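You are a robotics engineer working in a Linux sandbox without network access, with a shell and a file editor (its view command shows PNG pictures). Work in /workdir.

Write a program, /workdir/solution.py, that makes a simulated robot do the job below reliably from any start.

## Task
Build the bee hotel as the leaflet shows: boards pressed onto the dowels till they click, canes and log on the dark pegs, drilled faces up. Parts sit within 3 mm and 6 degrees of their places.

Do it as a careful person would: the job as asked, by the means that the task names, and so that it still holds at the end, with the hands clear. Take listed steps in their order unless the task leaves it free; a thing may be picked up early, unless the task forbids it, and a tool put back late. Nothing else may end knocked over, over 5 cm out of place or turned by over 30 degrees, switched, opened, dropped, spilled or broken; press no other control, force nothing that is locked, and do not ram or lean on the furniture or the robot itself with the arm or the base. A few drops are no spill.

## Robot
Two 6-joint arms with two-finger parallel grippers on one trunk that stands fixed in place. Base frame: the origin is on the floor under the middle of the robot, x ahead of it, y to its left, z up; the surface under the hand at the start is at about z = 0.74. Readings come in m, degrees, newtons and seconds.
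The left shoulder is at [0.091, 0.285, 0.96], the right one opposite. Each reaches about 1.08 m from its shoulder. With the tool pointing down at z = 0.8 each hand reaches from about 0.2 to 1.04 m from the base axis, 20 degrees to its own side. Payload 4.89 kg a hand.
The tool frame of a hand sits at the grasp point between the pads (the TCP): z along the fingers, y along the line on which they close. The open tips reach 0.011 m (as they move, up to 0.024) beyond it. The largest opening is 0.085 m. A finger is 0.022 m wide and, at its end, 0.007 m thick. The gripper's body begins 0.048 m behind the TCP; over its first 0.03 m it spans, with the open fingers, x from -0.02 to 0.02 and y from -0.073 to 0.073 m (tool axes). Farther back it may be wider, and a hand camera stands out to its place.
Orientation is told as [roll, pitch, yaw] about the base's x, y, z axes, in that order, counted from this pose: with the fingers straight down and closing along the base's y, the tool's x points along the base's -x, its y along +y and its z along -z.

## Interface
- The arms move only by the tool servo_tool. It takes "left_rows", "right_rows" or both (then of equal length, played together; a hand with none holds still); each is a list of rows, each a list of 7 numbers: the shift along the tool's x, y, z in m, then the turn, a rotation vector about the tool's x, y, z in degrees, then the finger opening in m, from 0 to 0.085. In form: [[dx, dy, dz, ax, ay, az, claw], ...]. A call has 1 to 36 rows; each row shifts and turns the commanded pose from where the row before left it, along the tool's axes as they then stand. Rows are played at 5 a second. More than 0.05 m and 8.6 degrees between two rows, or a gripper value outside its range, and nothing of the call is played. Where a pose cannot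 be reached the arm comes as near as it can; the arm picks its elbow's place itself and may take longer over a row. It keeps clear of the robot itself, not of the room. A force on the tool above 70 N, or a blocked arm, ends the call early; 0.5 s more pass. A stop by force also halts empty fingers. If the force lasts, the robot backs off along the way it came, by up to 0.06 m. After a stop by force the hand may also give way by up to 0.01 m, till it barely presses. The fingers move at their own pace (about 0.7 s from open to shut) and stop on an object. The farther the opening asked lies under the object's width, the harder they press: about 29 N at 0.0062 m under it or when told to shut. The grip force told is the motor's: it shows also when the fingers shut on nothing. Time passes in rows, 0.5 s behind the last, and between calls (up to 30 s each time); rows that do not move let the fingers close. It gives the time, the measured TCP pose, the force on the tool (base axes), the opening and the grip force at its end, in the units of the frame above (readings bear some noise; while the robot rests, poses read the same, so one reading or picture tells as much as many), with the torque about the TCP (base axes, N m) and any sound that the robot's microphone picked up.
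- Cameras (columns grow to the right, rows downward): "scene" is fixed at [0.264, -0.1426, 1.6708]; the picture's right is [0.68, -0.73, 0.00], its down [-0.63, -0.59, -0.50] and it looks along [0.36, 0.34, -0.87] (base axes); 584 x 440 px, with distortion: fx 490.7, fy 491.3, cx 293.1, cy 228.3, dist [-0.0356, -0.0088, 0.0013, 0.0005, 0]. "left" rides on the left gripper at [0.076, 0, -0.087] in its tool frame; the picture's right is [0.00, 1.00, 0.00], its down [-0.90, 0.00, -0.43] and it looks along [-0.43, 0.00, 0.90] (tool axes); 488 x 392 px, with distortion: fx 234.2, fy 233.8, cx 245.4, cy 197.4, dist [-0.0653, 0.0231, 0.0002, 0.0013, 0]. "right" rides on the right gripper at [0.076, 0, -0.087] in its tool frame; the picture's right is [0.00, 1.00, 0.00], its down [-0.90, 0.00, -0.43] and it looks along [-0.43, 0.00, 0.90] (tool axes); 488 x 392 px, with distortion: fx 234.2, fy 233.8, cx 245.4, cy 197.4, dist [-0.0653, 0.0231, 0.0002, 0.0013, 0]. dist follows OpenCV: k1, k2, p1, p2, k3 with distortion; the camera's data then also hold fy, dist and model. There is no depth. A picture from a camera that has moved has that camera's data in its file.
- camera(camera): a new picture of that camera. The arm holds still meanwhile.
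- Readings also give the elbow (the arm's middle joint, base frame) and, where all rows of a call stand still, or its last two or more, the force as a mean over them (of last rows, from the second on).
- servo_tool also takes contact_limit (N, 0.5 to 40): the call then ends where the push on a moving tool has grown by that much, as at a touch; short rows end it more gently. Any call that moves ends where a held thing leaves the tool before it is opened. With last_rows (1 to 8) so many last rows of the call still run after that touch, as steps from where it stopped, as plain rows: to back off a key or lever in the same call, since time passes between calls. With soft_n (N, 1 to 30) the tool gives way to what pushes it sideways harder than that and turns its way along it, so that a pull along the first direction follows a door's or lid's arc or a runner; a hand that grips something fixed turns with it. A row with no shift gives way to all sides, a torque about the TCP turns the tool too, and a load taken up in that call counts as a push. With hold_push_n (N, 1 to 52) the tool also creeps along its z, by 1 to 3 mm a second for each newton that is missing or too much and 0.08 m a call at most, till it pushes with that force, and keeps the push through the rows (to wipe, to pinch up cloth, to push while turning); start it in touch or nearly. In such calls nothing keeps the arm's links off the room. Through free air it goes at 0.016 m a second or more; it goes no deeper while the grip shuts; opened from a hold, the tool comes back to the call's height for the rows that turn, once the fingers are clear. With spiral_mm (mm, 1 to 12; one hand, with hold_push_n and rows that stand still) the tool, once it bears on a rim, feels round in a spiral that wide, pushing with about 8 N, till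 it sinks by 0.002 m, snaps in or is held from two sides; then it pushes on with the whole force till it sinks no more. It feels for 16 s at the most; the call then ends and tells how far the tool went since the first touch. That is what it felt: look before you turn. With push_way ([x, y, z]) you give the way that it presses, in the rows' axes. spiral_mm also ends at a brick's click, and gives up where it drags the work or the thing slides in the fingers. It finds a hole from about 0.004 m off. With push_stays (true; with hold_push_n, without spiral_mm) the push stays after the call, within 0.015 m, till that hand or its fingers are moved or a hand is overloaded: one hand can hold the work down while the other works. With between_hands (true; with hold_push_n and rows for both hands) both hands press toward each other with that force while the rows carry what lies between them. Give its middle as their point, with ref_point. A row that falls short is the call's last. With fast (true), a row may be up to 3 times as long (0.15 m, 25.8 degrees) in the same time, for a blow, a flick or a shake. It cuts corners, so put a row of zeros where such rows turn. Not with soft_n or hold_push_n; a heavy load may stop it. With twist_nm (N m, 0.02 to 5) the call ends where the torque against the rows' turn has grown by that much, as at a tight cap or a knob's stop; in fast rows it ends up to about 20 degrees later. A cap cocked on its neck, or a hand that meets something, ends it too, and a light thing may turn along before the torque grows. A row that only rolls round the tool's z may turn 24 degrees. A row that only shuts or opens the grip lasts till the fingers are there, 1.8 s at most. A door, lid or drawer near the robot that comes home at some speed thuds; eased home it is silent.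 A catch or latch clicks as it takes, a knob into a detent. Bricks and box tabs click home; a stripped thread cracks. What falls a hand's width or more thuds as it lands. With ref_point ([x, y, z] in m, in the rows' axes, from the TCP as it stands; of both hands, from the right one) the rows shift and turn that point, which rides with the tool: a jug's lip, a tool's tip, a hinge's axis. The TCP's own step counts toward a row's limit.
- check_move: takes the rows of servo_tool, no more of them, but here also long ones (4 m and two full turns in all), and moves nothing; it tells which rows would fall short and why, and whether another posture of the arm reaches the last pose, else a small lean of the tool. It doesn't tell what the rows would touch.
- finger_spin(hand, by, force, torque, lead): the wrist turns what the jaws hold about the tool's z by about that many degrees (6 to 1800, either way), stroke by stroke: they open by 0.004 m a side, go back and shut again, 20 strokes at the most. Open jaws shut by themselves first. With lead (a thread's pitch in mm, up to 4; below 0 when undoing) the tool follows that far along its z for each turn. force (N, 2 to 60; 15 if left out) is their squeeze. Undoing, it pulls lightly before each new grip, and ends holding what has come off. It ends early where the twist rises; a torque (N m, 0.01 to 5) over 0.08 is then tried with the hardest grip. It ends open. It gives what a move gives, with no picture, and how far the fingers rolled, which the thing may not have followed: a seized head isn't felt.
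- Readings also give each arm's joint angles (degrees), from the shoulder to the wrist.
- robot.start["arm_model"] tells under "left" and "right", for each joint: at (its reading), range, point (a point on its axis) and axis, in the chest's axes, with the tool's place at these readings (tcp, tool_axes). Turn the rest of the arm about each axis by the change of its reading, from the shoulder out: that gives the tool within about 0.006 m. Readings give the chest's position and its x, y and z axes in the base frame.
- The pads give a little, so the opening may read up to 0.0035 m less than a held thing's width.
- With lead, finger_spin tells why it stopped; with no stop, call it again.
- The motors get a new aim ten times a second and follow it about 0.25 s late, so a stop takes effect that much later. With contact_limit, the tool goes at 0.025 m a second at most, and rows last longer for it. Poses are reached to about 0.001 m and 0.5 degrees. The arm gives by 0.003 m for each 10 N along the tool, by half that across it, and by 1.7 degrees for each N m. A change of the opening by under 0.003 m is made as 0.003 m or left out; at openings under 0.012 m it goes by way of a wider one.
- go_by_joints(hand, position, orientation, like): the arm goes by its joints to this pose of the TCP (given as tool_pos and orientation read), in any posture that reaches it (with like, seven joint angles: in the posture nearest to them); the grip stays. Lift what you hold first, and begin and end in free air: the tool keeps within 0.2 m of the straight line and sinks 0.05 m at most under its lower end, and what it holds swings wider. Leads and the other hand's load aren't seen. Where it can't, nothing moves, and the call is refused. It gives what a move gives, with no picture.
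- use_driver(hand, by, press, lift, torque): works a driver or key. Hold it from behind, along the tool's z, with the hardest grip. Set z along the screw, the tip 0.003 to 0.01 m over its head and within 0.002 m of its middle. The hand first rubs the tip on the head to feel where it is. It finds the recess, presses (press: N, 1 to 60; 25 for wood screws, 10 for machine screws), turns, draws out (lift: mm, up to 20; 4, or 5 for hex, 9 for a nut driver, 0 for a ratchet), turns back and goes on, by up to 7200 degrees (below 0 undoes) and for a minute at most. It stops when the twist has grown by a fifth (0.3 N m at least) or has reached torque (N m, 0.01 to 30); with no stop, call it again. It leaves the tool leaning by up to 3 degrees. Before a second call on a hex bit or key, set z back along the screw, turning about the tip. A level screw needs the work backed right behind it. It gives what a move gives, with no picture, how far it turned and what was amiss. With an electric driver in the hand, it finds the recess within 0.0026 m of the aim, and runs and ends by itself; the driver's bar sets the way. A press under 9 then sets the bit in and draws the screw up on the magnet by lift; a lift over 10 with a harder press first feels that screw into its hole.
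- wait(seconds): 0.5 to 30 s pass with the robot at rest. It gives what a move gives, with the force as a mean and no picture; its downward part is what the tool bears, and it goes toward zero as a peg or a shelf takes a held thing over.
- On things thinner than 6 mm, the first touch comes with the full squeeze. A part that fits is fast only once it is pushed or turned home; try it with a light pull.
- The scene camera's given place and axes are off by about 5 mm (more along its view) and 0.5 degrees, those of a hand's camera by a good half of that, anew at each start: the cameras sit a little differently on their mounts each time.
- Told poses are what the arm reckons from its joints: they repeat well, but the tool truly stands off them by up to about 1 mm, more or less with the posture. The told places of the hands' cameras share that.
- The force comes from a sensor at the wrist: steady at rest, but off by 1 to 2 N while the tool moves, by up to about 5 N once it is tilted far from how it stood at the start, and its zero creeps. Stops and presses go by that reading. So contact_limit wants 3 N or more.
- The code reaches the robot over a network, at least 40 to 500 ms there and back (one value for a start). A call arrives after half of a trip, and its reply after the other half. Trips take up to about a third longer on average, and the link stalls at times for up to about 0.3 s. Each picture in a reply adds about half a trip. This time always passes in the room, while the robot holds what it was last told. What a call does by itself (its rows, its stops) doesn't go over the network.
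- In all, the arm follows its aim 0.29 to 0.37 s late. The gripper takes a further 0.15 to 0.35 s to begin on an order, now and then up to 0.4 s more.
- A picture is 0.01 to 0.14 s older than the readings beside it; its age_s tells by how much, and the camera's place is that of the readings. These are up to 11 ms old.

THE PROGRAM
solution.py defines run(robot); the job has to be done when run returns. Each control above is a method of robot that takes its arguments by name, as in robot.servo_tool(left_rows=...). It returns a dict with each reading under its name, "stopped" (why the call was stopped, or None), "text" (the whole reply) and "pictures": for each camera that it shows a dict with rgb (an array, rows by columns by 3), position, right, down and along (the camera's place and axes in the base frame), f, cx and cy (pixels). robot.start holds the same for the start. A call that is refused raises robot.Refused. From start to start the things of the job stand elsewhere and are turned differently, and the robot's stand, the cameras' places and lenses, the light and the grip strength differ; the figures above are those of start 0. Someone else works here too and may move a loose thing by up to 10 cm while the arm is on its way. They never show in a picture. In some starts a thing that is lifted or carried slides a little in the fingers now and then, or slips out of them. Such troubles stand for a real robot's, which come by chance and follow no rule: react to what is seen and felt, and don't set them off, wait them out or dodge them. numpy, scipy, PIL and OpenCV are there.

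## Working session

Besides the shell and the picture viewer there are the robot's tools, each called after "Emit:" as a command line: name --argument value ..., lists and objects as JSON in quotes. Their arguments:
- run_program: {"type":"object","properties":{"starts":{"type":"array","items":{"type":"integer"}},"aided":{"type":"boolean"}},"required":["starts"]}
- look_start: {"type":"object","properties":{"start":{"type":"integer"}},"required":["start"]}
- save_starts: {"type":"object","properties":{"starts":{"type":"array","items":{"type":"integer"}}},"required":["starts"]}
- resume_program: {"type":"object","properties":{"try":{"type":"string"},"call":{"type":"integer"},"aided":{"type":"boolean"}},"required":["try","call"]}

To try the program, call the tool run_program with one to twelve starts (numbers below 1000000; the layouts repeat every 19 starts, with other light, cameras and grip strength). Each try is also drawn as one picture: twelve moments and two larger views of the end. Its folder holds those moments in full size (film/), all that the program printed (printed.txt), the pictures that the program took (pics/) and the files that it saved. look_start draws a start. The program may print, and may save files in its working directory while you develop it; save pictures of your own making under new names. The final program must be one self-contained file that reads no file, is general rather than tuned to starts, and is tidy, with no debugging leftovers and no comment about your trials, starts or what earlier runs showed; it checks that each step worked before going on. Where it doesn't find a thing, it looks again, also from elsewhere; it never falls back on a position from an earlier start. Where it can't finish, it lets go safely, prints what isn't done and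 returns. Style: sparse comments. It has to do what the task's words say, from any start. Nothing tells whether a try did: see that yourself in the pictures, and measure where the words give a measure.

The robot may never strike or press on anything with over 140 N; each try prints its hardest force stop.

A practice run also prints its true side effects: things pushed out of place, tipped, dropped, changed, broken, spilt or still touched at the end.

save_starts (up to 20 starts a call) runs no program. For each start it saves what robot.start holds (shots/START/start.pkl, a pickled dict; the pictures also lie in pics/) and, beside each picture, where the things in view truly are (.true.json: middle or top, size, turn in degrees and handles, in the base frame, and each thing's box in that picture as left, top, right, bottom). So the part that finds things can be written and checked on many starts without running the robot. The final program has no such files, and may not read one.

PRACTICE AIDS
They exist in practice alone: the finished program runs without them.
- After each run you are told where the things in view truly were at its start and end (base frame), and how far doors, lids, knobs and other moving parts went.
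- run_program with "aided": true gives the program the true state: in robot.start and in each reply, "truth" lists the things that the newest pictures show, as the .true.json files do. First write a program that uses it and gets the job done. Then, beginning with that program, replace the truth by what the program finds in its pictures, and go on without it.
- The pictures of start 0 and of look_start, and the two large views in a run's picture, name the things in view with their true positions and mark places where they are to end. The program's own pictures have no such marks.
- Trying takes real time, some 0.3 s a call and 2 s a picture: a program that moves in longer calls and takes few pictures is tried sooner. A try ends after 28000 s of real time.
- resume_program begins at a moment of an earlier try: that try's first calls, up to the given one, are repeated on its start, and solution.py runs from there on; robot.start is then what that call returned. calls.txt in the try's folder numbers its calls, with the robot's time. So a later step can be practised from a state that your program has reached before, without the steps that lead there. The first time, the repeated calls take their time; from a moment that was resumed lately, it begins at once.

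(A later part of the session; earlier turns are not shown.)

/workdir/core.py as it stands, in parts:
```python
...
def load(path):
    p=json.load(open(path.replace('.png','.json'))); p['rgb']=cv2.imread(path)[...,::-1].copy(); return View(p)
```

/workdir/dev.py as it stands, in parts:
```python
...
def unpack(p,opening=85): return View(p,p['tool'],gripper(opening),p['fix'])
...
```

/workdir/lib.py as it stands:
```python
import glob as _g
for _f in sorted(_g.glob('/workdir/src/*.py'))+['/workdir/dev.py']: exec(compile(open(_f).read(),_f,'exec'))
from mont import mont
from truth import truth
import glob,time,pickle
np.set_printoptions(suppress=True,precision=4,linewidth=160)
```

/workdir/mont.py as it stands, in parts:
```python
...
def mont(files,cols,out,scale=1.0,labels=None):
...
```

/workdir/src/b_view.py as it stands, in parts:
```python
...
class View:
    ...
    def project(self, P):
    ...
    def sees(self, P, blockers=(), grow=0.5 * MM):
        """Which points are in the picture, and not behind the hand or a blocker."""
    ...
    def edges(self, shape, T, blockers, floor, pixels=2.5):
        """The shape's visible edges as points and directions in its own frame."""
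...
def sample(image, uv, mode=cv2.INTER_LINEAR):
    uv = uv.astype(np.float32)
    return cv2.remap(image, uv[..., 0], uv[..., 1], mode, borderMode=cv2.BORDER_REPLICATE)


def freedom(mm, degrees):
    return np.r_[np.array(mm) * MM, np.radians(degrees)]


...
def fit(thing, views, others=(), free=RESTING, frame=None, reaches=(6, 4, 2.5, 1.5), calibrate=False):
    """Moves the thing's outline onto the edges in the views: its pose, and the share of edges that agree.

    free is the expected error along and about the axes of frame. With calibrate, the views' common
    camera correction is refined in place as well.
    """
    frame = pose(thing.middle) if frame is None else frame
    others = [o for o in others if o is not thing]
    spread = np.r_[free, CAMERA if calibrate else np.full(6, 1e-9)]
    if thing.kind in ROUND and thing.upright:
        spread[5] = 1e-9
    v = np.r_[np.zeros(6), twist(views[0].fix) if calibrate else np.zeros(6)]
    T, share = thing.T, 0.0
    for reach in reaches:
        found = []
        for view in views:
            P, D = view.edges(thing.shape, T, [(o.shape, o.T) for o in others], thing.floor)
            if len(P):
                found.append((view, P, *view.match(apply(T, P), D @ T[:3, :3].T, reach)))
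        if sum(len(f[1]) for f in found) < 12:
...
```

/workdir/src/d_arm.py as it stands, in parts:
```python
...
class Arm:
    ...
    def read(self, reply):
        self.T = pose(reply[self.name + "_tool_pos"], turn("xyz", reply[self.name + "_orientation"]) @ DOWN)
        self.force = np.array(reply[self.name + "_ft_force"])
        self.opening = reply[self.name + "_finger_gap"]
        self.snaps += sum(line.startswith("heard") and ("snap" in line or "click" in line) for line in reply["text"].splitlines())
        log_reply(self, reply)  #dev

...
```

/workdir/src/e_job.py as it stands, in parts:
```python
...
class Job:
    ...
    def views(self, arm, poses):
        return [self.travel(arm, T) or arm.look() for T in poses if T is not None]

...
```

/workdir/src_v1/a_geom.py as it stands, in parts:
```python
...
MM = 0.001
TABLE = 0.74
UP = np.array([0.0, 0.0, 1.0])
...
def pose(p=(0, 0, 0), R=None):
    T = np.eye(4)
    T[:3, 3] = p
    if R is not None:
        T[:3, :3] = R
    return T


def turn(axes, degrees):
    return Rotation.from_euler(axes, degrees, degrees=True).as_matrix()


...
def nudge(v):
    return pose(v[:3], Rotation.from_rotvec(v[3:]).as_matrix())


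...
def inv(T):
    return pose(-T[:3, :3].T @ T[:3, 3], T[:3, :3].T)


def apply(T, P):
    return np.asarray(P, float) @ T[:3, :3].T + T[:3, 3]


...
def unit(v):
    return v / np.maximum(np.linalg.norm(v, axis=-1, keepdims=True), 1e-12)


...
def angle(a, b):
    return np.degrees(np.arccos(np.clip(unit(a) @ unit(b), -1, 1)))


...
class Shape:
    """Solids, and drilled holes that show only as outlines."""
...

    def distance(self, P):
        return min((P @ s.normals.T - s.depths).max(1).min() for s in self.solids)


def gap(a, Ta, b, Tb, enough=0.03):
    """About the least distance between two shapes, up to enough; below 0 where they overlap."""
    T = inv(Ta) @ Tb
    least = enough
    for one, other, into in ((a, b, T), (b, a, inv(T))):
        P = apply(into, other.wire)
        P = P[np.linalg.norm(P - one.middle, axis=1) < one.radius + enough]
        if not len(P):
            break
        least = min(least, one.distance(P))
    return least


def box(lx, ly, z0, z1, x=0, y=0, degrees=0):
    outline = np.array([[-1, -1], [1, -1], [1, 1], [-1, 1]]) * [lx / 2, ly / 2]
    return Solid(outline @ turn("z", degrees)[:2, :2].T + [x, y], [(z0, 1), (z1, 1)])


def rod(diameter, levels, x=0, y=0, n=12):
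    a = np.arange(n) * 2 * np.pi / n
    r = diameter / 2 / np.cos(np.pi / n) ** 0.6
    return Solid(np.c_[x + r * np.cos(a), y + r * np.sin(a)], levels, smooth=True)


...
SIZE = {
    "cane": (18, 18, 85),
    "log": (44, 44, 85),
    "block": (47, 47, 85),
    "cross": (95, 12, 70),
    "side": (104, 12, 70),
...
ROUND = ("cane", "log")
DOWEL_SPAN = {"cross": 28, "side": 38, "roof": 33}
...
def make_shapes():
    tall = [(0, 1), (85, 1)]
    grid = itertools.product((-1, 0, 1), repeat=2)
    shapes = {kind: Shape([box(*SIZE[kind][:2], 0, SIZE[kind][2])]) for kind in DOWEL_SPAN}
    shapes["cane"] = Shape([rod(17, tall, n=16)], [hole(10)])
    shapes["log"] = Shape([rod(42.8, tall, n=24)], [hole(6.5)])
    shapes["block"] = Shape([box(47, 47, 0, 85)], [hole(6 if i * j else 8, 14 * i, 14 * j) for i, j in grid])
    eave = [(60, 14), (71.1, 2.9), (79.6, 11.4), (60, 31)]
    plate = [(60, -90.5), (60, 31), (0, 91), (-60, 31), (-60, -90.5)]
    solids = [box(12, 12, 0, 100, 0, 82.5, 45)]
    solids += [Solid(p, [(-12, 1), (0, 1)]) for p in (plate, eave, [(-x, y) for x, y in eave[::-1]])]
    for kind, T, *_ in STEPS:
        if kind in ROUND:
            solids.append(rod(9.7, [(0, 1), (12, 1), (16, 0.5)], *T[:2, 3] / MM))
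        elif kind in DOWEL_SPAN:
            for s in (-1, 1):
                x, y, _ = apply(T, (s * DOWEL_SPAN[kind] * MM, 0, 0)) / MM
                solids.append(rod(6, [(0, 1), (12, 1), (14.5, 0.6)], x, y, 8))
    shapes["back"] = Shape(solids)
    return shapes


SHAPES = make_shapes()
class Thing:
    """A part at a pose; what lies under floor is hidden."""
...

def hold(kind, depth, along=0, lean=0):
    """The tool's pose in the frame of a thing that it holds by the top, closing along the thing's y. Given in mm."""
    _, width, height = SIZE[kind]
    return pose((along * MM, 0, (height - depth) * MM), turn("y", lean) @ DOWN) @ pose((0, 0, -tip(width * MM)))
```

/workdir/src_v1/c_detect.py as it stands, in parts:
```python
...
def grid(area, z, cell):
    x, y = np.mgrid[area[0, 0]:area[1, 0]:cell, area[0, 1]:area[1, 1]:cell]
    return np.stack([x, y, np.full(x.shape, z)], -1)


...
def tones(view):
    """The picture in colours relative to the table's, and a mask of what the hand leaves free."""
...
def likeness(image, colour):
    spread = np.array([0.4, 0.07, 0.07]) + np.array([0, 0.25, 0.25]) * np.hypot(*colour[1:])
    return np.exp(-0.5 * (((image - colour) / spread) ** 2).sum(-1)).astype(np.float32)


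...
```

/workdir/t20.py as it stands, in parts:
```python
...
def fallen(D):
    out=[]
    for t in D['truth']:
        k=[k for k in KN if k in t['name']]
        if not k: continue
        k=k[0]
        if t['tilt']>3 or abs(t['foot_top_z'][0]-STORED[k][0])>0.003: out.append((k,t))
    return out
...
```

```bash
cd /workdir && cp -r src src_v2 && python3 - <<'E'
import re
p='src/a_geom.py'; s=open(p).read()
s=s.replace('''    shapes["back"] = Shape(solids)
''','''    shapes["back"] = Shape(solids)
    shapes["rack"] = Shape([box(72, 60, -8, 18)])
    shapes["stand"] = Shape([box(48, 48, -12, 0), rod(8, [(0, 1), (16, 1)])])
''')
s=s.replace('''def hold(kind, depth''','''def flips(kind):
    """The turns that leave a part's outline the same, but may bring another face to the bottom."""
    middle = pose(SHAPES[kind].middle)
    return [middle @ pose(R=turn("y", a)) @ inv(middle) for a in range(0, 360, 90 if kind == "roof" else 180)]


def marks(kind):
    """Points on the drilled face: where it is dark with holes, and where it is plain."""
    if kind in DOWEL_SPAN:
        return [np.array([(s * (DOWEL_SPAN[kind] + x), 0, 0) for s in (-1, 1) for x in xs]) * MM for xs in ((-1, 1), (-8, 8))]
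    if kind == "block":
        return [np.array([(x, y, 85) for x in xs for y in xs]) * MM for xs in ((-14, 0, 14), (-7, 7))]
    return [np.array([turn("z", a) @ (r, 0, 85) for a in range(0, 360, 20)]) * MM for r in (12.5, 18.5)]


def hold(kind, depth''')
open(p,'w').write(s)
p='src/b_view.py'; s=open(p).read()
s=s.replace('''HELD = ''','''TUMBLED = freedom((10, 10, 10), (10, 10, 10))
HELD = ''')
s=s.replace('''    if thing.kind in ROUND and thing.upright:
        spread[5] = 1e-9
''','''    if thing.kind in ROUND and abs(thing.T[:3, 2] @ frame[:3, 2]) > 0.9:
        spread[5] = 1e-9
''')
open(p,'w').write(s)
E
cat > tum.py <<'E'
FLANKS = {
    "cross": (0.45, -0.14, 0.06),
    "log": (-0.5, -0.07, 0.09),
    "block": (0.4, -0.02, -0.07),
    "side": (-0.1, -0.77, 0.7),
    "roof": (-0.72, 0.82, 0.19),
    "cane": (0.25, -0.12, -0.35),
}
VOXEL = 3 * MM


def cover(view, shape, T):
    """A mask of where a shape lies in the picture."""
    mask = np.zeros(view.rgb.shape[:2], np.uint8)
    for solid in shape.solids:
        P = solid.corners[solid.edges[:, :2]]
        P = apply(T, (P[:, :1] + np.linspace(0, 1, 12)[:, None] * (P[:, 1:] - P[:, :1])).reshape(-1, 3))
        P = P[apply(inv(view.T), P)[:, 2] > 0.02]
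        if len(P):
            cv2.fillConvexPoly(mask, cv2.convexHull(view.project(P).astype(np.int32)), 1)
    return mask


def tumbled(kind, views, known, area, count):
    """Rough poses, in any attitude, at which the part is filled with its colour in all views."""
    P = np.stack([grid(area, z, VOXEL) for z in np.arange(TABLE, TABLE + 0.14, VOXEL)], 2)
    filled, seen = 0, 0.2
    for view in views:
        image, mask = tones(view)
        like = likeness(image, FLANKS[kind])
        like = np.where(sum(cover(view, t.shape, t.T) for t in known), 0.25 + 0.25 * like, like)
        uv = view.project(P.reshape(len(P), -1, 3)).astype(np.float32)
        weight = cv2.remap(mask, uv, None, cv2.INTER_NEAREST)
        filled, seen = filled + weight * sample(like, uv), seen + weight
    volume = np.pad((filled / seen).reshape(P.shape[:3]), 1)
    shape, rng = SHAPES[kind], np.random.default_rng(0)
    body = rng.choice([-1, -0.5, 0, 0.5, 1], (80, 3)) * (np.array(SIZE[kind]) / 2 - 2) * MM
    if kind in ROUND:
        body[:, :2] = unit(body[:, :2]) * np.abs(body[:, :2]).max(1, keepdims=True)

    def scores(p, R):
        cells = np.round((p[:, None] + body @ R.transpose(0, 2, 1) - P[0, 0, 0]) / VOXEL + 1).astype(int)
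        return volume[tuple(cells.clip(0, np.array(volume.shape) - 1).T)].mean(0)

    chance = volume[1:-1, 1:-1, 1:-1].ravel().astype(float) ** 5 + 1e-12
    p = P.reshape(-1, 3)[rng.choice(len(chance), 3000, p=chance / chance.sum())]
    R = Rotation.random(len(p), 0).as_matrix()
    best = scores(p, R)
    for size in np.geomspace(1, 0.08, 120):
        q = p + rng.normal(0, 0.012 * size, p.shape)
        S = Rotation.from_rotvec(rng.normal(0, 0.4 * size, p.shape)).as_matrix() @ R
        score = scores(q, S)
        better = score > best
        p[better], R[better], best[better] = q[better], S[better], score[better]
        keep = np.argsort(-best)[: int(len(p) * 0.985)]
        p, R, best = p[keep], R[keep], best[keep]
    found = []
    for score, *place in zip(best, p, R):
        T = pose(*place) @ pose(-shape.middle)
        if len(found) < count and all(shape.distance(apply(inv(F) @ T, shape.corners), np.max) > 6 * MM for _, F in found):
            found.append((float(score), T))
    return found
E
python3 - <<'E'
p='/workdir/src/a_geom.py'; s=open(p).read()
s=s.replace('''    def distance(self, P):
        return min((P @ s.normals.T - s.depths).max(1).min() for s in self.solids)
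''','''    def distances(self, P):
        return np.min([(P @ s.normals.T - s.depths).max(1) for s in self.solids], axis=0)
''').replace("one.distance(P))","one.distances(P).min())")
open(p,'w').write(s)
p='/workdir/tum.py'; s=open(p).read()
s=s.replace("shape.distance(apply(inv(F) @ T, shape.corners), np.max)","shape.distances(apply(inv(F) @ T, shape.corners)).max()")
open(p,'w').write(s)
E
cat > t22.py <<'E'
from t20 import *
exec(open('tum.py').read())
def cases(kinds):
    seen=set()
    for d in sorted(glob.glob('runs/026*')):
        for b in range(3):
            D=pickle.load(open(f'{d}/drop{b}.pkl','rb'))
            known=[Thing('back',D['hotel'])]+[Thing(*t) for t in D['loose']]
            for k,t in fallen(D):
                c=np.array(t['centre']); key=(d,k,tuple(np.round(c,2)))
                if key in seen or c[2]<0.7 or k not in kinds or any(np.linalg.norm(o.middle-c)<0.012 and o.kind==k for o in known): continue
                seen.add(key)
                vs=[unpack(p) for p in D['views']]
                vs=[v for v in vs if v.sees(c[None])[0]]
                vs=sorted(vs,key=lambda v:np.linalg.norm(v.T[:3,3]-c))[:5]
                others=[np.array(u['centre']) for u in D['truth'] if k in u['name']]
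                yield f'{d[14:]}.{b}',k,t,c,vs,known,others
if __name__=='__main__':
  for name,k,t,c,vs,known,others in cases(sys.argv[1:]):
    t0=time.time()
    area=c[:2]+[0.03,-0.02]+np.array([[-0.17],[0.17]])
    out=[]
    for score,T in tumbled(k,vs,known,area,6):
        th=Thing(k,T); e0=np.linalg.norm(th.middle-c)
        th.T,share=fit(th,vs,known,TUMBLED,th.T@pose(th.shape.middle),(8,6,4,3,2))
        e=np.linalg.norm(th.middle-c); eo=min(np.linalg.norm(th.middle-o) for o in others)
        out.append((share,score,e0*1000,e*1000,angle(th.T[:3,2],UP),'T' if e<0.004 else 'o' if eo<0.004 else '-'))
    print(name,k,t['tilt'],len(vs),'%.1fs'%(time.time()-t0),' | '.join('%.2f %.2f %.0f>%.0f %.0f%s'%o for o in sorted(out,reverse=True)[:4]),flush=True)
E
python3 t22.py cane log block > tmp/a.txt & python3 t22.py cross side roof > tmp/b.txt; wait; cat tmp/a.txt tmp/b.txt
```

```text
10.1 cane 90 5 4.6s 0.70 0.55 7>2 90T | 0.70 0.55 2>2 90T | 0.70 0.56 5>2 90T | 0.68 0.54 6>2 90T
11.0 block 90 5 5.0s 0.95 0.75 8>1 88T | 0.44 0.74 21>12 131- | 0.31 0.74 25>25 50- | 0.25 0.74 27>21 27-
11.0 cane 0 5 3.4s 0.92 0.52 5>2 1T | 0.68 0.52 2>3 2T | 0.63 0.52 1>4 173T | 0.61 0.53 6>8 174-
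11.1 log 90 5 3.8s 0.50 0.70 22>22 44- | 0.47 0.70 18>20 47- | 0.45 0.71 20>18 36- | 0.44 0.70 24>27 37-
11.2 cane 90 5 3.1s 0.97 0.67 6>1 89T | 0.96 0.69 8>1 90T | 0.96 0.68 4>1 90T | 0.96 0.70 3>1 90T
11.2 cane 0 5 3.5s 0.96 0.68 78>78 90o | 0.96 0.70 77>78 90o | 0.96 0.70 82>78 90o | 0.96 0.67 76>78 90o
13.0 cane 90 5 2.5s 0.74 0.67 133>138 88- | 0.69 0.65 133>139 89- | 0.64 0.67 131>141 94- | 0.63 0.68 134>141 85-
13.1 log 90 5 3.8s 0.51 0.51 26>26 16- | 0.49 0.51 25>21 15- | 0.47 0.51 21>14 9- | 0.47 0.51 23>25 19-
13.1 cane 0 5 2.9s 0.74 0.66 184>184 90- | 0.73 0.67 183>184 90- | 0.73 0.66 188>184 90- | 0.73 0.70 184>184 90-
13.1 cane 90 5 2.6s 0.78 0.65 131>131 90- | 0.75 0.65 132>131 90- | 0.75 0.65 134>131 91- | 0.74 0.67 132>131 90-
13.2 block 90 5 3.7s 0.30 0.72 25>21 35- | 0.27 0.72 26>28 33- | 0.27 0.72 20>20 33- | 0.26 0.72 26>26 31-
13.2 cane 90 5 2.9s 0.63 0.62 5>9 93- | 0.62 0.61 8>9 92- | 0.61 0.61 6>7 95- | 0.58 0.63 6>7 86-
18.0 cane 0 5 2.8s 0.80 0.55 6>1 179T | 0.75 0.54 4>1 179T | 0.73 0.55 6>2 180T | 0.72 0.57 2>2 179T
18.1 cane 90 5 2.6s 0.76 0.72 10>2 88T | 0.76 0.72 5>2 92T | 0.76 0.72 2>2 91T | 0.75 0.74 3>2 92T
18.2 log 90 5 3.0s 0.48 0.65 20>24 4- | 0.48 0.65 20>13 39- | 0.48 0.66 24>17 150- | 0.45 0.65 23>25 9-
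2.1 cane 105 5 3.3s 0.95 0.70 4>1 76T | 0.94 0.67 3>1 104T | 0.93 0.69 4>1 76T | 0.93 0.68 6>1 76T
2.2 log 90 5 3.0s 0.46 0.53 27>23 145- | 0.43 0.53 17>14 66- | 0.42 0.54 25>23 139- | 0.42 0.53 21>17 124-
3.0 cane 90 5 2.5s 0.72 0.67 8>2 89T | 0.72 0.67 13>2 89T | 0.69 0.71 2>2 90T | 0.67 0.70 3>2 90T
3.1 block 0 5 2.8s 0.29 0.65 115>108 153- | 0.27 0.65 116>117 141- | 0.25 0.65 117>112 175- | 0.25 0.65 112>110 173-
3.1 log 90 5 2.7s 0.53 0.70 19>15 52- | 0.48 0.70 23>24 22- | 0.47 0.70 22>11 12- | 0.45 0.71 21>19 50-
3.2 cane 90 5 2.8s 0.87 0.51 7>1 90T | 0.86 0.53 2>1 90T | 0.85 0.52 3>1 90T | 0.85 0.54 3>1 90T
3.2 cane 90 5 2.9s 0.83 0.78 19>22 95- | 0.82 0.77 17>22 95- | 0.82 0.77 21>22 95- | 0.82 0.78 19>22 95-
7.0 cane 90 5 3.5s 0.90 0.76 1>2 89T | 0.90 0.75 6>2 89T | 0.90 0.75 11>2 89T | 0.90 0.76 5>2 89T
7.1 log 90 5 3.0s 0.51 0.61 18>17 128- | 0.43 0.62 19>17 50- | 0.43 0.62 23>23 45- | 0.43 0.61 20>17 54-
7.2 cane 90 5 2.7s 0.92 0.79 49>50 90o | 0.92 0.75 51>50 90o | 0.91 0.78 51>50 90o | 0.91 0.77 49>50 90o
9.0 cane 90 5 2.8s 0.75 0.62 8>1 89T | 0.75 0.64 2>1 91T | 0.75 0.64 3>1 91T | 0.74 0.64 3>1 89T
9.1 log 90 5 4.0s 0.51 0.69 19>10 52- | 0.49 0.70 22>14 46- | 0.45 0.70 24>19 40- | 0.44 0.69 20>20 14-
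9.2 cane 0 5 2.4s 0.97 0.61 154>156 89o | 0.97 0.60 151>156 89o | 0.95 0.59 153>156 91o | 0.95 0.59 155>156 91o
10.0 cross 115 5 4.4s 0.39 0.85 25>33 93- | 0.39 0.85 24>40 95- | 0.38 0.85 25>36 94- | 0.38 0.85 27>38 96-
10.0 cross 0 5 4.5s 0.70 0.76 20>4 7- | 0.69 0.75 8>6 7- | 0.68 0.75 12>5 8- | 0.51 0.76 7>9 76-
10.1 side 0 5 4.7s 0.78 0.76 12>2 0T | 0.78 0.75 14>2 0T | 0.78 0.75 3>2 0T | 0.77 0.76 7>2 0T
10.2 roof 0 5 4.3s 0.93 0.77 11>1 0T | 0.93 0.76 7>1 0T | 0.93 0.78 4>1 0T | 0.93 0.76 11>1 0T
11.0 cross 90 5 3.9s 0.32 0.86 40>46 90- | 0.29 0.86 41>45 90- | 0.28 0.85 43>40 105- | 0.27 0.87 40>34 90-
11.1 roof 108 5 3.0s 0.95 0.85 3>1 91T | 0.94 0.84 6>1 72T | 0.20 0.83 26>28 94- | 0.20 0.83 33>32 37-
11.2 cross 0 5 4.2s 0.36 0.84 105>103 91- | 0.31 0.84 105>103 90- | 0.30 0.83 101>100 92- | 0.28 0.84 103>103 87-
13.0 roof 90 5 3.3s 0.25 0.83 44>51 93- | 0.25 0.83 48>47 88- | 0.24 0.83 48>53 89- | 0.23 0.83 45>50 86-
13.1 cross 90 5 3.9s 0.47 0.74 19>20 88- | 0.46 0.74 21>21 92- | 0.41 0.75 24>27 113- | 0.40 0.75 27>29 114-
13.2 cross 62 5 3.4s 0.48 0.63 125>126 125- | 0.47 0.62 129>125 85- | 0.46 0.62 129>126 88- | 0.45 0.62 128>130 119-
13.2 side 0 5 2.8s 0.48 0.54 6>3 1T | 0.46 0.54 11>7 8- | 0.45 0.54 8>7 16- | 0.45 0.54 6>4 2T
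18.0 cross 63 5 2.9s 0.39 0.75 12>15 86- | 0.35 0.75 14>18 86- | 0.32 0.75 14>18 87- | 0.31 0.75 17>18 91-
18.2 roof 90 5 2.7s 0.97 0.82 1>1 90T | 0.97 0.81 3>1 90T | 0.97 0.80 2>1 90T | 0.27 0.79 43>45 90-
2.0 roof 139 5 2.7s 0.37 0.73 22>17 20- | 0.32 0.73 22>24 17- | 0.31 0.74 19>22 17- | 0.31 0.73 20>12 26-
2.0 side 89 5 3.1s 0.29 0.80 30>37 95- | 0.29 0.80 29>34 89- | 0.28 0.79 15>18 17- | 0.28 0.80 30>34 92-
2.1 cross 5 5 2.6s 0.69 0.80 16>14 60- | 0.69 0.80 14>14 120- | 0.62 0.81 27>16 117- | 0.62 0.80 18>16 117-
2.1 roof 138 5 2.7s 0.38 0.69 11>13 96- | 0.33 0.68 20>24 96- | 0.33 0.68 17>21 97- | 0.32 0.69 14>17 98-
2.1 side 90 5 2.8s 0.31 0.77 32>33 88- | 0.30 0.77 35>36 78- | 0.29 0.77 36>37 90- | 0.29 0.77 35>37 94-
3.0 roof 103 5 2.9s 0.17 0.76 22>24 89- | 0.16 0.76 23>27 83- | 0.16 0.76 27>28 81- | 0.15 0.76 29>30 106-
3.0 side 0 5 3.1s 0.86 0.60 5>0 180T | 0.86 0.59 3>0 180T | 0.86 0.61 2>0 180T | 0.86 0.60 4>0 180T
3.1 cross 97 5 3.4s 0.87 0.84 3>1 97T | 0.87 0.82 3>1 83T | 0.27 0.83 29>27 96- | 0.26 0.83 27>24 86-
3.1 roof 86 5 2.9s 0.22 0.73 35>39 96- | 0.22 0.73 27>28 86- | 0.20 0.74 28>29 87- | 0.19 0.73 30>31 93-
3.1 side 121 5 2.8s 0.91 0.60 5>1 120T | 0.91 0.61 5>1 120T | 0.91 0.61 4>1 120T | 0.90 0.62 2>1 60T
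3.2 cross 0 5 2.7s 0.71 0.85 6>14 96- | 0.70 0.85 4>16 87- | 0.67 0.86 3>13 78- | 0.55 0.85 6>8 73-
7.0 side 122 5 2.8s 0.44 0.81 8>8 54- | 0.32 0.81 10>14 45- | 0.31 0.81 12>17 39- | 0.26 0.81 16>21 29-
7.2 cross 90 5 2.8s 0.79 0.82 4>1 91T | 0.79 0.83 4>1 91T | 0.79 0.82 3>1 91T | 0.32 0.82 3>8 95-
7.2 roof 90 5 2.8s 0.93 0.84 12>2 74T | 0.92 0.84 4>2 91T | 0.92 0.84 13>2 91T | 0.92 0.84 13>2 91T
9.0 cross 0 5 2.8s 0.95 0.80 4>0 0T | 0.94 0.79 3>0 180T | 0.94 0.80 10>0 0T | 0.94 0.79 5>0 0T
9.0 side 63 5 2.8s 0.45 0.85 17>20 93- | 0.39 0.85 10>10 33- | 0.37 0.85 12>9 32- | 0.36 0.85 13>19 95-
9.2 roof 65 5 2.7s 0.54 0.81 18>22 34- | 0.54 0.81 22>25 122- | 0.53 0.81 17>22 115- | 0.49 0.80 21>26 129-
```

```bash
cd /workdir && cat > t23.py <<'E'
from t22 import *
def likeness2(image,colour):
    own=np.array([0.35,0.04,0.04])+np.array([0,0.25,0.25])*np.hypot(*colour[1:])
    a=np.exp(-0.5*(((image-colour)/own)**2).sum(-1))
    b=np.exp(-0.5*(((image-[-0.1,0,0])/[0.25,0.04,0.04])**2).sum(-1))
    return (a/(a+b+0.1)).astype(np.float32)
if __name__=='__main__':
  ims=[]
  for name,k,t,c,vs,known,others in cases(sys.argv[1:]):
    v=vs[1]; u=tuple(map(float,v.project(c)))
    im=cv2.GaussianBlur(tones(v)[0],(0,0),1)
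    for a in (v.rgb[...,::-1],likeness(im,FLANKS[k])[...,None]*[255,255,255],likeness2(im,FLANKS[k])[...,None]*[255,255,255]):
        ims.append(cv2.getRectSubPix(np.ascontiguousarray(a).astype(np.uint8),(200,200),u))
  mont(ims,9,'tmp/m.png')
E
python3 t23.py log block cross
```

```text
(no output)
```

View /workdir/tmp/m.png

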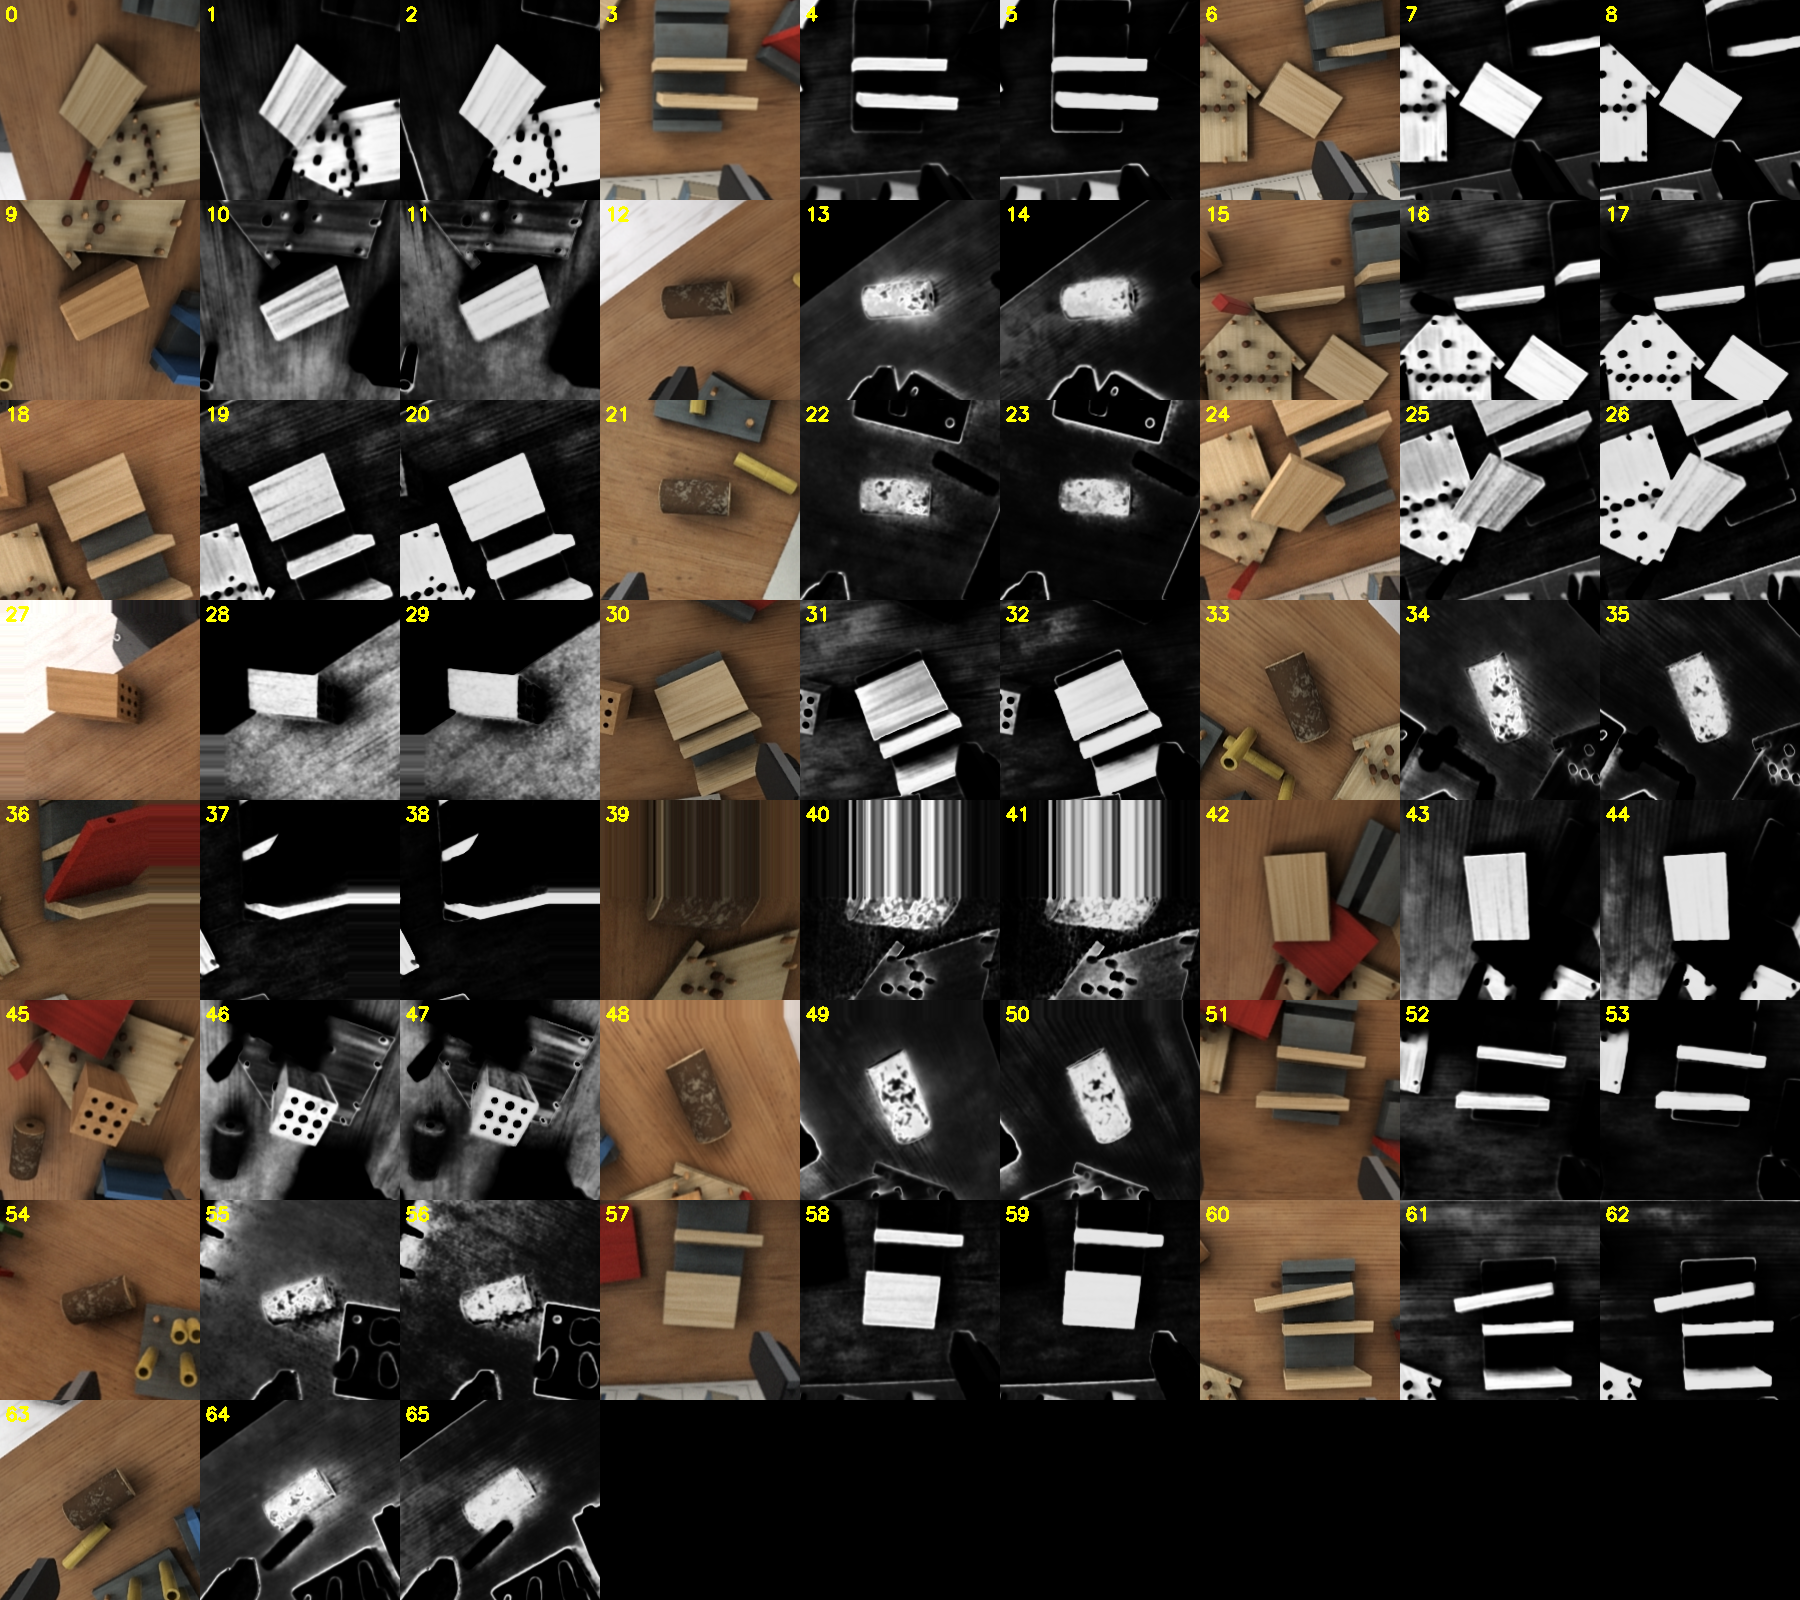

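```bash
cd /workdir && python3 - <<'E'
s=open('tum.py').read()
s=s[:s.index('def tumbled')].replace('VOXEL = 3 * MM\n','')+'''def tumbled(kind, views, known, area, count):
    """Rough poses, in any attitude, at which the part covers most of its colour in the views."""
    shape, rng = SHAPES[kind], np.random.default_rng(len(known))
    solid, corners = shape.solids[0], shape.corners - shape.middle
    skin = rng.uniform(corners.min(0), corners.max(0), (20000, 3))
    depths = (skin + shape.middle) @ solid.normals.T - solid.depths
    on = np.flatnonzero(np.abs(depths.max(1) + MM) < 0.5 * MM)[:150]
    skin, normals = np.float32(skin[on]), np.float32(solid.normals[depths[on].argmax(1)])
    gains = []
    for view in views:
        image, mask = tones(view)
        like = likeness(cv2.GaussianBlur(image, (0, 0), 1), FLANKS[kind]) - 0.4
        gain = mask * np.where(sum(cover(view, t.shape, t.T) for t in known), 0.15 * like, like)
        lens = np.array([[view.focal[0], 0, view.centre[0]], [0, view.focal[1], view.centre[1]], [0, 0, 1]])
        gains.append((cv2.undistort(gain, lens, view.dist), np.float32(lens @ view.T[:3, :3].T), view.T[:3, 3]))

    def rate(p, R):
        p[:, 2] = np.maximum(p[:, 2], TABLE - (R[:, 2] @ corners.T).min(1))
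        total = 0
        for gain, matrix, eye in gains:
            x, y, z = np.float32(matrix @ R).transpose(1, 0, 2) @ skin.T + np.float32(matrix @ (p - eye).T)[..., None]
            facing = (np.float32(unit(eye - p)[:, None] @ R)[:, 0] @ normals.T).clip(0)
            z = z.clip(0.01)
            total = total + (facing * cv2.remap(gain, x / z, y / z, cv2.INTER_LINEAR)).mean(1)
        return total

    pool = []
    for _ in range(int(np.prod(area[1] - area[0]) * 80) + 1):
        p = rng.uniform((*area[0], TABLE - 0.02), (*area[1], TABLE + 0.08), (3000, 3))
        R = Rotation.random(len(p), rng).as_matrix()
        pool.append((rate(p, R), p, R))
    best, p, R = map(np.concatenate, zip(*pool))
    for size, number in zip(np.geomspace(1, 0.05, 150), np.geomspace(2000, 100, 150)):
        keep = np.argsort(-best)[: int(number)]
        best, p, R = best[keep], p[keep], R[keep]
        q = p + rng.normal(0, 0.012 * size, p.shape)
        S = Rotation.from_rotvec(rng.normal(0, 0.3 * size, p.shape)).as_matrix() @ R
        score = rate(q, S)
        better = score > best
        best[better], p[better], R[better] = score[better], q[better], S[better]
    found = []
    for k in np.argsort(-best):
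        T = pose(p[k], R[k]) @ pose(-shape.middle)
        if len(found) < count and all(shape.distances(apply(inv(F) @ T, shape.corners)).max() > 7 * MM for _, F in found):
            found.append((float(best[k]) / len(views), T))
    return found
'''
open('tum.py','w').write(s)
E
sed -i "s/'%.2f %.2f %.0f>/'%.2f %.3f %.0f>/; s/reverse=True)\[:4\]/reverse=True)[:3]/" t22.py; export OMP_NUM_THREADS=1 OPENBLAS_NUM_THREADS=1; python3 t22.py cane log block > tmp/a.txt & python3 t22.py cross side roof > tmp/b.txt; wait; cat tmp/a.txt tmp/b.txt
```

```text
10.1 cane 90 5 4.5s 0.71 0.050 5>2 90T | 0.70 0.038 11>2 90T | 0.68 0.026 16>2 90T
11.0 block 90 5 3.9s 0.80 0.101 9>2 90T | 0.76 0.102 10>2 90T | 0.67 0.100 15>3 88T
11.0 cane 0 5 3.6s 0.94 0.003 214>210 179o | 0.94 0.036 3>2 1T | 0.92 0.024 3>2 1T
11.1 log 90 5 3.8s 0.90 0.122 6>1 90T | 0.90 0.127 3>1 89T | 0.90 0.121 1>1 91T
11.2 cane 90 5 3.5s 0.98 0.090 7>1 89T | 0.98 0.101 5>1 89T | 0.96 0.091 7>1 90T
11.2 cane 0 5 4.1s 0.98 0.102 78>78 89o | 0.98 0.094 78>78 89o | 0.96 0.116 79>78 90o
13.0 cane 90 5 3.9s 0.68 0.088 5>5 91- | 0.68 0.077 5>5 91- | 0.67 0.085 132>142 96-
13.1 log 90 5 4.3s 0.61 0.042 6>4 92T | 0.59 0.040 7>4 88T | 0.58 0.042 8>5 90-
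13.1 cane 0 5 3.9s 0.73 0.057 179>184 91- | 0.73 0.075 186>184 90- | 0.72 0.058 176>184 90-
13.1 cane 90 5 3.5s 0.75 0.114 132>131 90- | 0.75 0.094 129>131 89- | 0.75 0.095 135>131 91-
13.2 block 90 5 4.2s 0.31 0.085 27>27 91- | 0.30 0.083 36>35 78- | 0.29 0.084 29>31 88-
13.2 cane 90 5 3.7s 0.64 0.086 7>9 91- | 0.64 0.078 10>9 93- | 0.63 0.086 8>9 92-
18.0 cane 0 5 4.7s 0.76 0.036 6>1 1T | 0.76 0.031 14>1 0T | 0.63 0.030 4>4 3T
18.1 cane 90 5 4.1s 0.77 0.132 5>2 89T | 0.77 0.137 1>2 89T | 0.76 0.124 11>1 92T
18.2 log 90 5 3.9s 0.90 0.092 3>1 90T | 0.89 0.088 3>1 90T | 0.89 0.086 8>1 90T
2.1 cane 105 5 4.4s 0.95 0.074 3>1 76T | 0.94 0.093 5>1 104T | 0.94 0.105 3>1 104T
2.2 log 90 5 4.0s 0.74 0.062 4>3 90T | 0.72 0.063 3>3 90T | 0.60 0.062 5>2 90T
3.0 cane 90 5 4.3s 0.74 0.099 13>2 89T | 0.72 0.124 4>2 90T | 0.71 0.116 5>2 90T
3.1 block 0 5 5.0s 0.31 0.087 142>144 89- | 0.30 0.087 147>144 84- | 0.28 0.087 156>152 82-
3.1 log 90 5 4.9s 0.83 0.094 7>1 87T | 0.80 0.091 4>1 92T | 0.79 0.090 8>1 92T
3.2 cane 90 5 4.4s 0.86 0.051 3>1 90T | 0.48 0.017 238>237 6- | 0.37 0.006 45>45 153-
3.2 cane 90 5 3.7s 0.84 0.135 18>22 84- | 0.84 0.132 22>22 84- | 0.83 0.136 24>22 96-
7.0 cane 90 5 4.8s 0.90 0.132 11>2 89T | 0.90 0.134 7>2 89T | 0.90 0.137 6>2 89T
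7.1 log 90 5 3.4s 0.74 0.104 5>1 93T | 0.74 0.102 8>2 93T | 0.73 0.103 8>2 93T
7.2 cane 90 5 3.1s 0.93 0.133 51>50 91o | 0.92 0.134 50>50 90o | 0.91 0.156 49>50 90o
9.0 cane 90 5 3.5s 0.75 0.082 13>1 89T | 0.75 0.087 5>1 89T | 0.74 0.102 1>1 89T
9.1 log 90 5 3.3s 0.88 0.137 4>1 91T | 0.86 0.139 3>1 89T
9.2 cane 0 5 4.9s 0.96 0.066 154>156 89o | 0.96 0.089 157>156 91o | 0.96 0.082 154>156 91o
10.0 cross 115 5 3.6s 0.61 0.198 11>6 76- | 0.47 0.199 10>4 105T | 0.46 0.200 13>4 106T
10.0 cross 0 5 4.5s 0.69 0.145 203>199 113o | 0.62 0.146 201>200 75- | 0.56 0.146 208>199 110o
10.1 side 0 5 4.3s 0.78 0.052 3>2 0T | 0.77 0.055 12>2 180T | 0.77 0.057 7>2 180T
10.2 roof 0 5 3.9s 0.94 0.061 4>1 90T | 0.94 0.056 13>1 90T | 0.94 0.061 9>1 90T
11.0 cross 90 5 4.7s 0.98 0.218 8>1 89T | 0.98 0.218 8>1 91T | 0.98 0.219 6>1 91T
11.1 roof 108 5 3.8s 0.95 0.211 8>1 91T | 0.95 0.208 12>1 91T | 0.95 0.209 2>1 91T
11.2 cross 0 5 3.5s 0.99 0.176 117>119 89o | 0.99 0.179 119>119 89o | 0.99 0.183 119>119 89o
13.0 roof 90 5 3.7s 0.51 0.235 3>3 87T | 0.51 0.238 1>3 93T | 0.44 0.238 5>3 95T
13.1 cross 90 5 4.0s 0.75 0.166 4>5 91- | 0.75 0.167 8>5 91- | 0.74 0.165 11>5 91-
13.2 cross 62 5 4.5s 0.59 0.100 131>129 92- | 0.57 0.099 131>129 92- | 0.57 0.100 131>129 92-
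13.2 side 0 5 5.1s 0.40 0.024 7>10 13- | 0.39 0.023 21>23 16- | 0.37 0.025 5>10 14-
18.0 cross 63 5 4.9s 0.90 0.136 10>1 64T | 0.90 0.135 8>1 64T | 0.90 0.137 6>1 64T
18.2 roof 90 5 3.2s 0.97 0.226 3>1 90T | 0.97 0.220 4>1 90T
2.0 roof 139 5 4.5s 0.30 0.084 33>29 89- | 0.29 0.084 33>27 88- | 0.28 0.084 39>30 79-
2.0 side 89 5 3.3s 0.32 0.187 10>11 94- | 0.31 0.186 8>7 83-
2.1 cross 5 5 4.0s 0.62 0.046 17>16 117- | 0.62 0.043 27>18 140- | 0.62 0.044 24>17 141-
2.1 roof 138 5 4.1s 0.96 0.061 2>2 90T | 0.96 0.061 7>2 90T | 0.96 0.061 18>2 90T
2.1 side 90 5 4.7s 0.88 0.114 4>1 90T | 0.88 0.116 7>1 90T | 0.88 0.118 5>1 90T
3.0 roof 103 5 5.0s 0.92 0.171 13>1 103T | 0.92 0.170 7>1 103T | 0.92 0.172 10>1 103T
3.0 side 0 5 5.2s 0.85 0.044 4>0 0T | 0.85 0.047 6>0 0T | 0.85 0.047 1>0 0T
3.1 cross 97 5 4.5s 0.87 0.184 4>1 83T | 0.87 0.186 4>1 83T | 0.87 0.187 5>1 83T
3.1 roof 86 5 4.2s 0.70 0.087 12>1 105T | 0.70 0.085 8>1 105T | 0.69 0.087 9>1 105T
3.1 side 121 5 3.7s 0.92 0.068 4>1 120T | 0.92 0.071 2>1 120T | 0.92 0.069 5>1 120T
3.2 cross 0 5 3.4s 0.94 0.154 185>182 97o | 0.94 0.154 180>182 97o | 0.93 0.156 190>182 97o
7.0 side 122 5 4.3s 0.93 0.151 3>1 121T | 0.45 0.149 8>5 111- | 0.42 0.150 5>4 70-
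7.2 cross 90 5 3.7s 0.79 0.165 7>1 89T | 0.79 0.166 5>1 89T | 0.79 0.168 3>1 89T
7.2 roof 90 5 4.6s 0.94 0.198 4>2 106T | 0.93 0.198 3>2 106T | 0.93 0.200 3>2 106T
9.0 cross 0 5 3.6s 0.94 0.047 4>0 180T | 0.93 0.046 4>0 179T | 0.89 0.049 6>1 2T
9.0 side 63 5 3.0s 0.71 0.192 23>5 70- | 0.52 0.192 20>9 72- | 0.34 0.192 26>17 89-
9.2 roof 65 5 3.1s 0.98 0.119 7>0 65T | 0.66 0.123 8>6 130- | 0.65 0.120 5>6 130-
```

```bash
cd /workdir && python3 - <<'E'
s=open('tum.py').read()
s=s.replace("[:150]","[:240]")
s=s.replace('''FLANKS[kind]) - 0.4
''','''FLANKS[kind])
        like -= 0.4 + 0.7 * min(np.percentile(like[mask > 0], 80), 0.5)
''')
s=s.replace("for _, F in found","for F in found").replace("found.append((float(best[k]) / len(views), T))","found.append(T)").replace("    return found\n","    return found, best.max() / len(views)\n")
s+='''

def settle(thing, views, others):
    """The best fit of a thing that may lie in any attitude, from several starts round its pose."""
    rng, best = np.random.default_rng(0), (thing.T, 0.0)
    for k in range(6):
        T = best[0] @ pose(thing.shape.middle)
        T = T @ nudge(rng.normal(0, 0.4 * TUMBLED) * (k > 0))
        start = Thing(thing.kind, T @ pose(-thing.shape.middle))
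        best = max(best, fit(start, views, others, TUMBLED, T, (8, 6, 4, 3, 2)), key=lambda f: f[1])
        if best[1] > 0.85:
            break
    return best


def drilled(thing, views, others):
    """How much darker the places of the holes are than the rest of their face; None where no view shows it."""
    dark, plain = (apply(thing.T, P) for P in marks(thing.kind))
    normal = thing.T[:3, 2] * (-1 if thing.kind in DOWEL_SPAN else 1)
    blockers, contrasts = [(o.shape, o.T) for o in others], []
    for view in views:
        sight = view.T[:3, 3] - dark.mean(0)
        clarity = normal @ sight / (sight @ sight)
        seen = [P[view.sees(P, blockers) & (P[:, 2] > TABLE + 2 * MM)] for P in (dark, plain)]
        if clarity > 0.8 and min(map(len, seen)) > 1:
            a, b = (sample(tones(view)[0], view.project(P)[None])[0, :, 0].mean() for P in seen)
            contrasts.append((clarity, b - a))
    return max(contrasts)[1] if contrasts else None
'''
open('tum.py','w').write(s)
E
cat > t24.py <<'E'
from t22 import *
for name,k,t,c,vs,known,others in cases(sys.argv[1:]):
    t0=time.time()
    area=c[:2]+[0.03,-0.02]+np.array([[-0.17],[0.17]])
    out=[];decoys=[]
    for it in range(3):
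        Ts,score=tumbled(k,vs,known+decoys,area,3)
        T,share=max((settle(Thing(k,T),vs,known) for T in Ts),key=lambda f:f[1])
        th=Thing(k,T); decoys.append(th)
        e=np.linalg.norm(th.middle-c); eo=min(np.linalg.norm(th.middle-o) for o in others)
        s='%.2f %.3f %.0f%s'%(share,score,e*1000,'T' if e<0.006 else 'o' if eo<0.006 else '-')
        if e<0.006 and k!='cane':
            for F in flips(k):
                d=drilled(Thing(k,T@F),vs,known); s+=' [%.0f %s]'%(angle((T@F)[:3,2],UP),'?' if d is None else '%.2f'%d)
        out.append(s)
        if e<0.006: break
    print(name,k,t['tilt'],'%.0fs'%(time.time()-t0),' | '.join(out),flush=True)
E
export OMP_NUM_THREADS=1 OPENBLAS_NUM_THREADS=1; python3 t24.py cane log block > tmp/a.txt & python3 t24.py cross side roof > tmp/b.txt; wait; cat tmp/a.txt tmp/b.txt
```

```text
10.1 cane 90 14s 0.83 0.020 122o | 0.71 0.030 2T
11.0 block 90 7s 0.96 0.021 1T [88 ?] [92 -0.01]
11.0 cane 0 7s 0.93 0.026 2T
11.1 log 90 4s 0.89 0.081 1T [90 ?] [90 0.03]
11.2 cane 90 4s 0.97 0.091 1T
11.2 cane 0 14s 0.98 0.093 78o | 0.90 0.033 40o | 0.91 0.018 1T
13.0 cane 90 15s 0.84 0.083 142- | 0.67 0.065 5T
13.1 log 90 9s 0.61 0.021 5T [92 ?] [88 0.05]
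13.1 cane 0 19s 0.74 0.058 184- | 0.74 0.010 184- | 0.74 0.007 184-
13.1 cane 90 12s 0.77 0.089 131- | 0.71 0.064 5T
13.2 block 90 12s 0.00 0.000 233- | 0.00 0.000 207- | 0.28 0.000 150-
13.2 cane 90 24s 0.65 0.069 10- | 0.72 0.048 141o | 0.66 0.009 10-
18.0 cane 0 9s 0.81 0.023 1T
18.1 cane 90 7s 0.77 0.112 2T
18.2 log 90 5s 0.89 0.063 1T [90 ?] [90 0.00]
2.1 cane 105 5s 0.94 0.083 1T
2.2 log 90 7s 0.75 0.037 3T [90 0.06] [90 ?]
3.0 cane 90 7s 0.72 0.105 2T
3.1 block 0 7s 0.74 0.003 1T [0 1.84] [180 ?]
3.1 log 90 7s 0.83 0.064 1T [87 0.06] [93 ?]
3.2 cane 90 5s 0.85 0.034 1T
3.2 cane 90 18s 0.85 0.120 22- | 0.69 0.063 1T
7.0 cane 90 5s 0.90 0.115 2T
7.1 log 90 7s 0.75 0.053 2T [93 ?] [87 0.11]
7.2 cane 90 10s 0.92 0.124 50o | 0.79 0.031 1T
9.0 cane 90 8s 0.75 0.074 1T
9.1 log 90 5s 0.87 0.091 2T [92 ?] [88 0.07]
9.2 cane 0 12s 0.96 0.057 156o | 0.96 0.013 212- | 0.90 0.016 1T
10.0 cross 115 5s 0.90 0.099 1T [115 1.11] [65 ?]
10.0 cross 0 20s 0.91 0.062 199o | 0.63 0.012 196- | 0.91 0.009 198o
10.1 side 0 8s 0.77 0.051 2T [180 -0.00] [0 ?]
10.2 roof 0 4s 0.94 0.053 1T [90 ?] [180 -0.04] [90 -0.02] [0 ?]
11.0 cross 90 4s 0.98 0.124 1T [89 ?] [91 ?]
11.1 roof 108 4s 0.95 0.195 1T [108 1.22] [91 ?] [72 ?] [89 0.01]
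11.2 cross 0 17s 0.98 0.108 119o | 0.87 0.014 163- | 0.76 0.012 159-
13.0 roof 90 9s 0.55 0.214 3T [89 -0.00] [90 ?] [91 ?] [90 ?]
13.1 cross 90 9s 0.75 0.058 5T [91 ?] [89 ?]
13.2 cross 62 25s 0.35 0.009 119- | 0.37 0.003 56- | 0.58 0.002 104-
13.2 side 0 23s 0.53 0.023 8- | 0.67 0.005 55- | 0.60 0.005 40o
18.0 cross 63 5s 0.90 0.050 1T [64 ?] [116 ?]
18.2 roof 90 5s 0.97 0.207 1T [90 ?] [90 ?] [90 0.72] [90 ?]
2.0 roof 139 7s 0.96 0.066 2T [40 ?] [90 ?] [140 2.15] [90 -0.04]
2.0 side 89 5s 0.97 0.156 1T [89 0.15] [91 0.04]
2.1 cross 5 22s 0.80 0.022 32- | 0.89 0.009 174- | 1.00 0.010 187-
2.1 roof 138 6s 0.96 0.059 2T [90 -0.05] [139 1.97] [90 ?] [41 ?]
2.1 side 90 4s 0.88 0.100 1T [90 -0.02] [90 ?]
3.0 roof 103 5s 0.92 0.150 1T [103 1.24] [74 ?] [77 ?] [106 0.00]
3.0 side 0 6s 0.85 0.038 0T [0 ?] [180 -0.01]
3.1 cross 97 5s 0.87 0.076 1T [83 ?] [97 ?]
3.1 roof 86 10s 0.70 0.065 1T [105 ?] [87 ?] [75 ?] [93 0.20]
3.1 side 121 5s 0.92 0.063 1T [120 1.62] [60 ?]
3.2 cross 0 12s 0.94 0.079 182o | 0.96 0.025 0T [180 -0.01] [0 ?]
7.0 side 122 5s 0.94 0.129 1T [59 ?] [121 1.21]
7.2 cross 90 7s 0.79 0.097 1T [91 ?] [89 0.15]
7.2 roof 90 4s 0.93 0.197 2T [106 -0.02] [91 ?] [74 ?] [89 -0.02]
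9.0 cross 0 7s 0.95 0.018 0T [0 ?] [180 -0.00]
9.0 side 63 5s 0.98 0.165 0T [64 ?] [116 ?]
9.2 roof 65 8s 0.67 0.118 6T [130 0.01] [65 ?] [50 ?] [115 -0.53]
```

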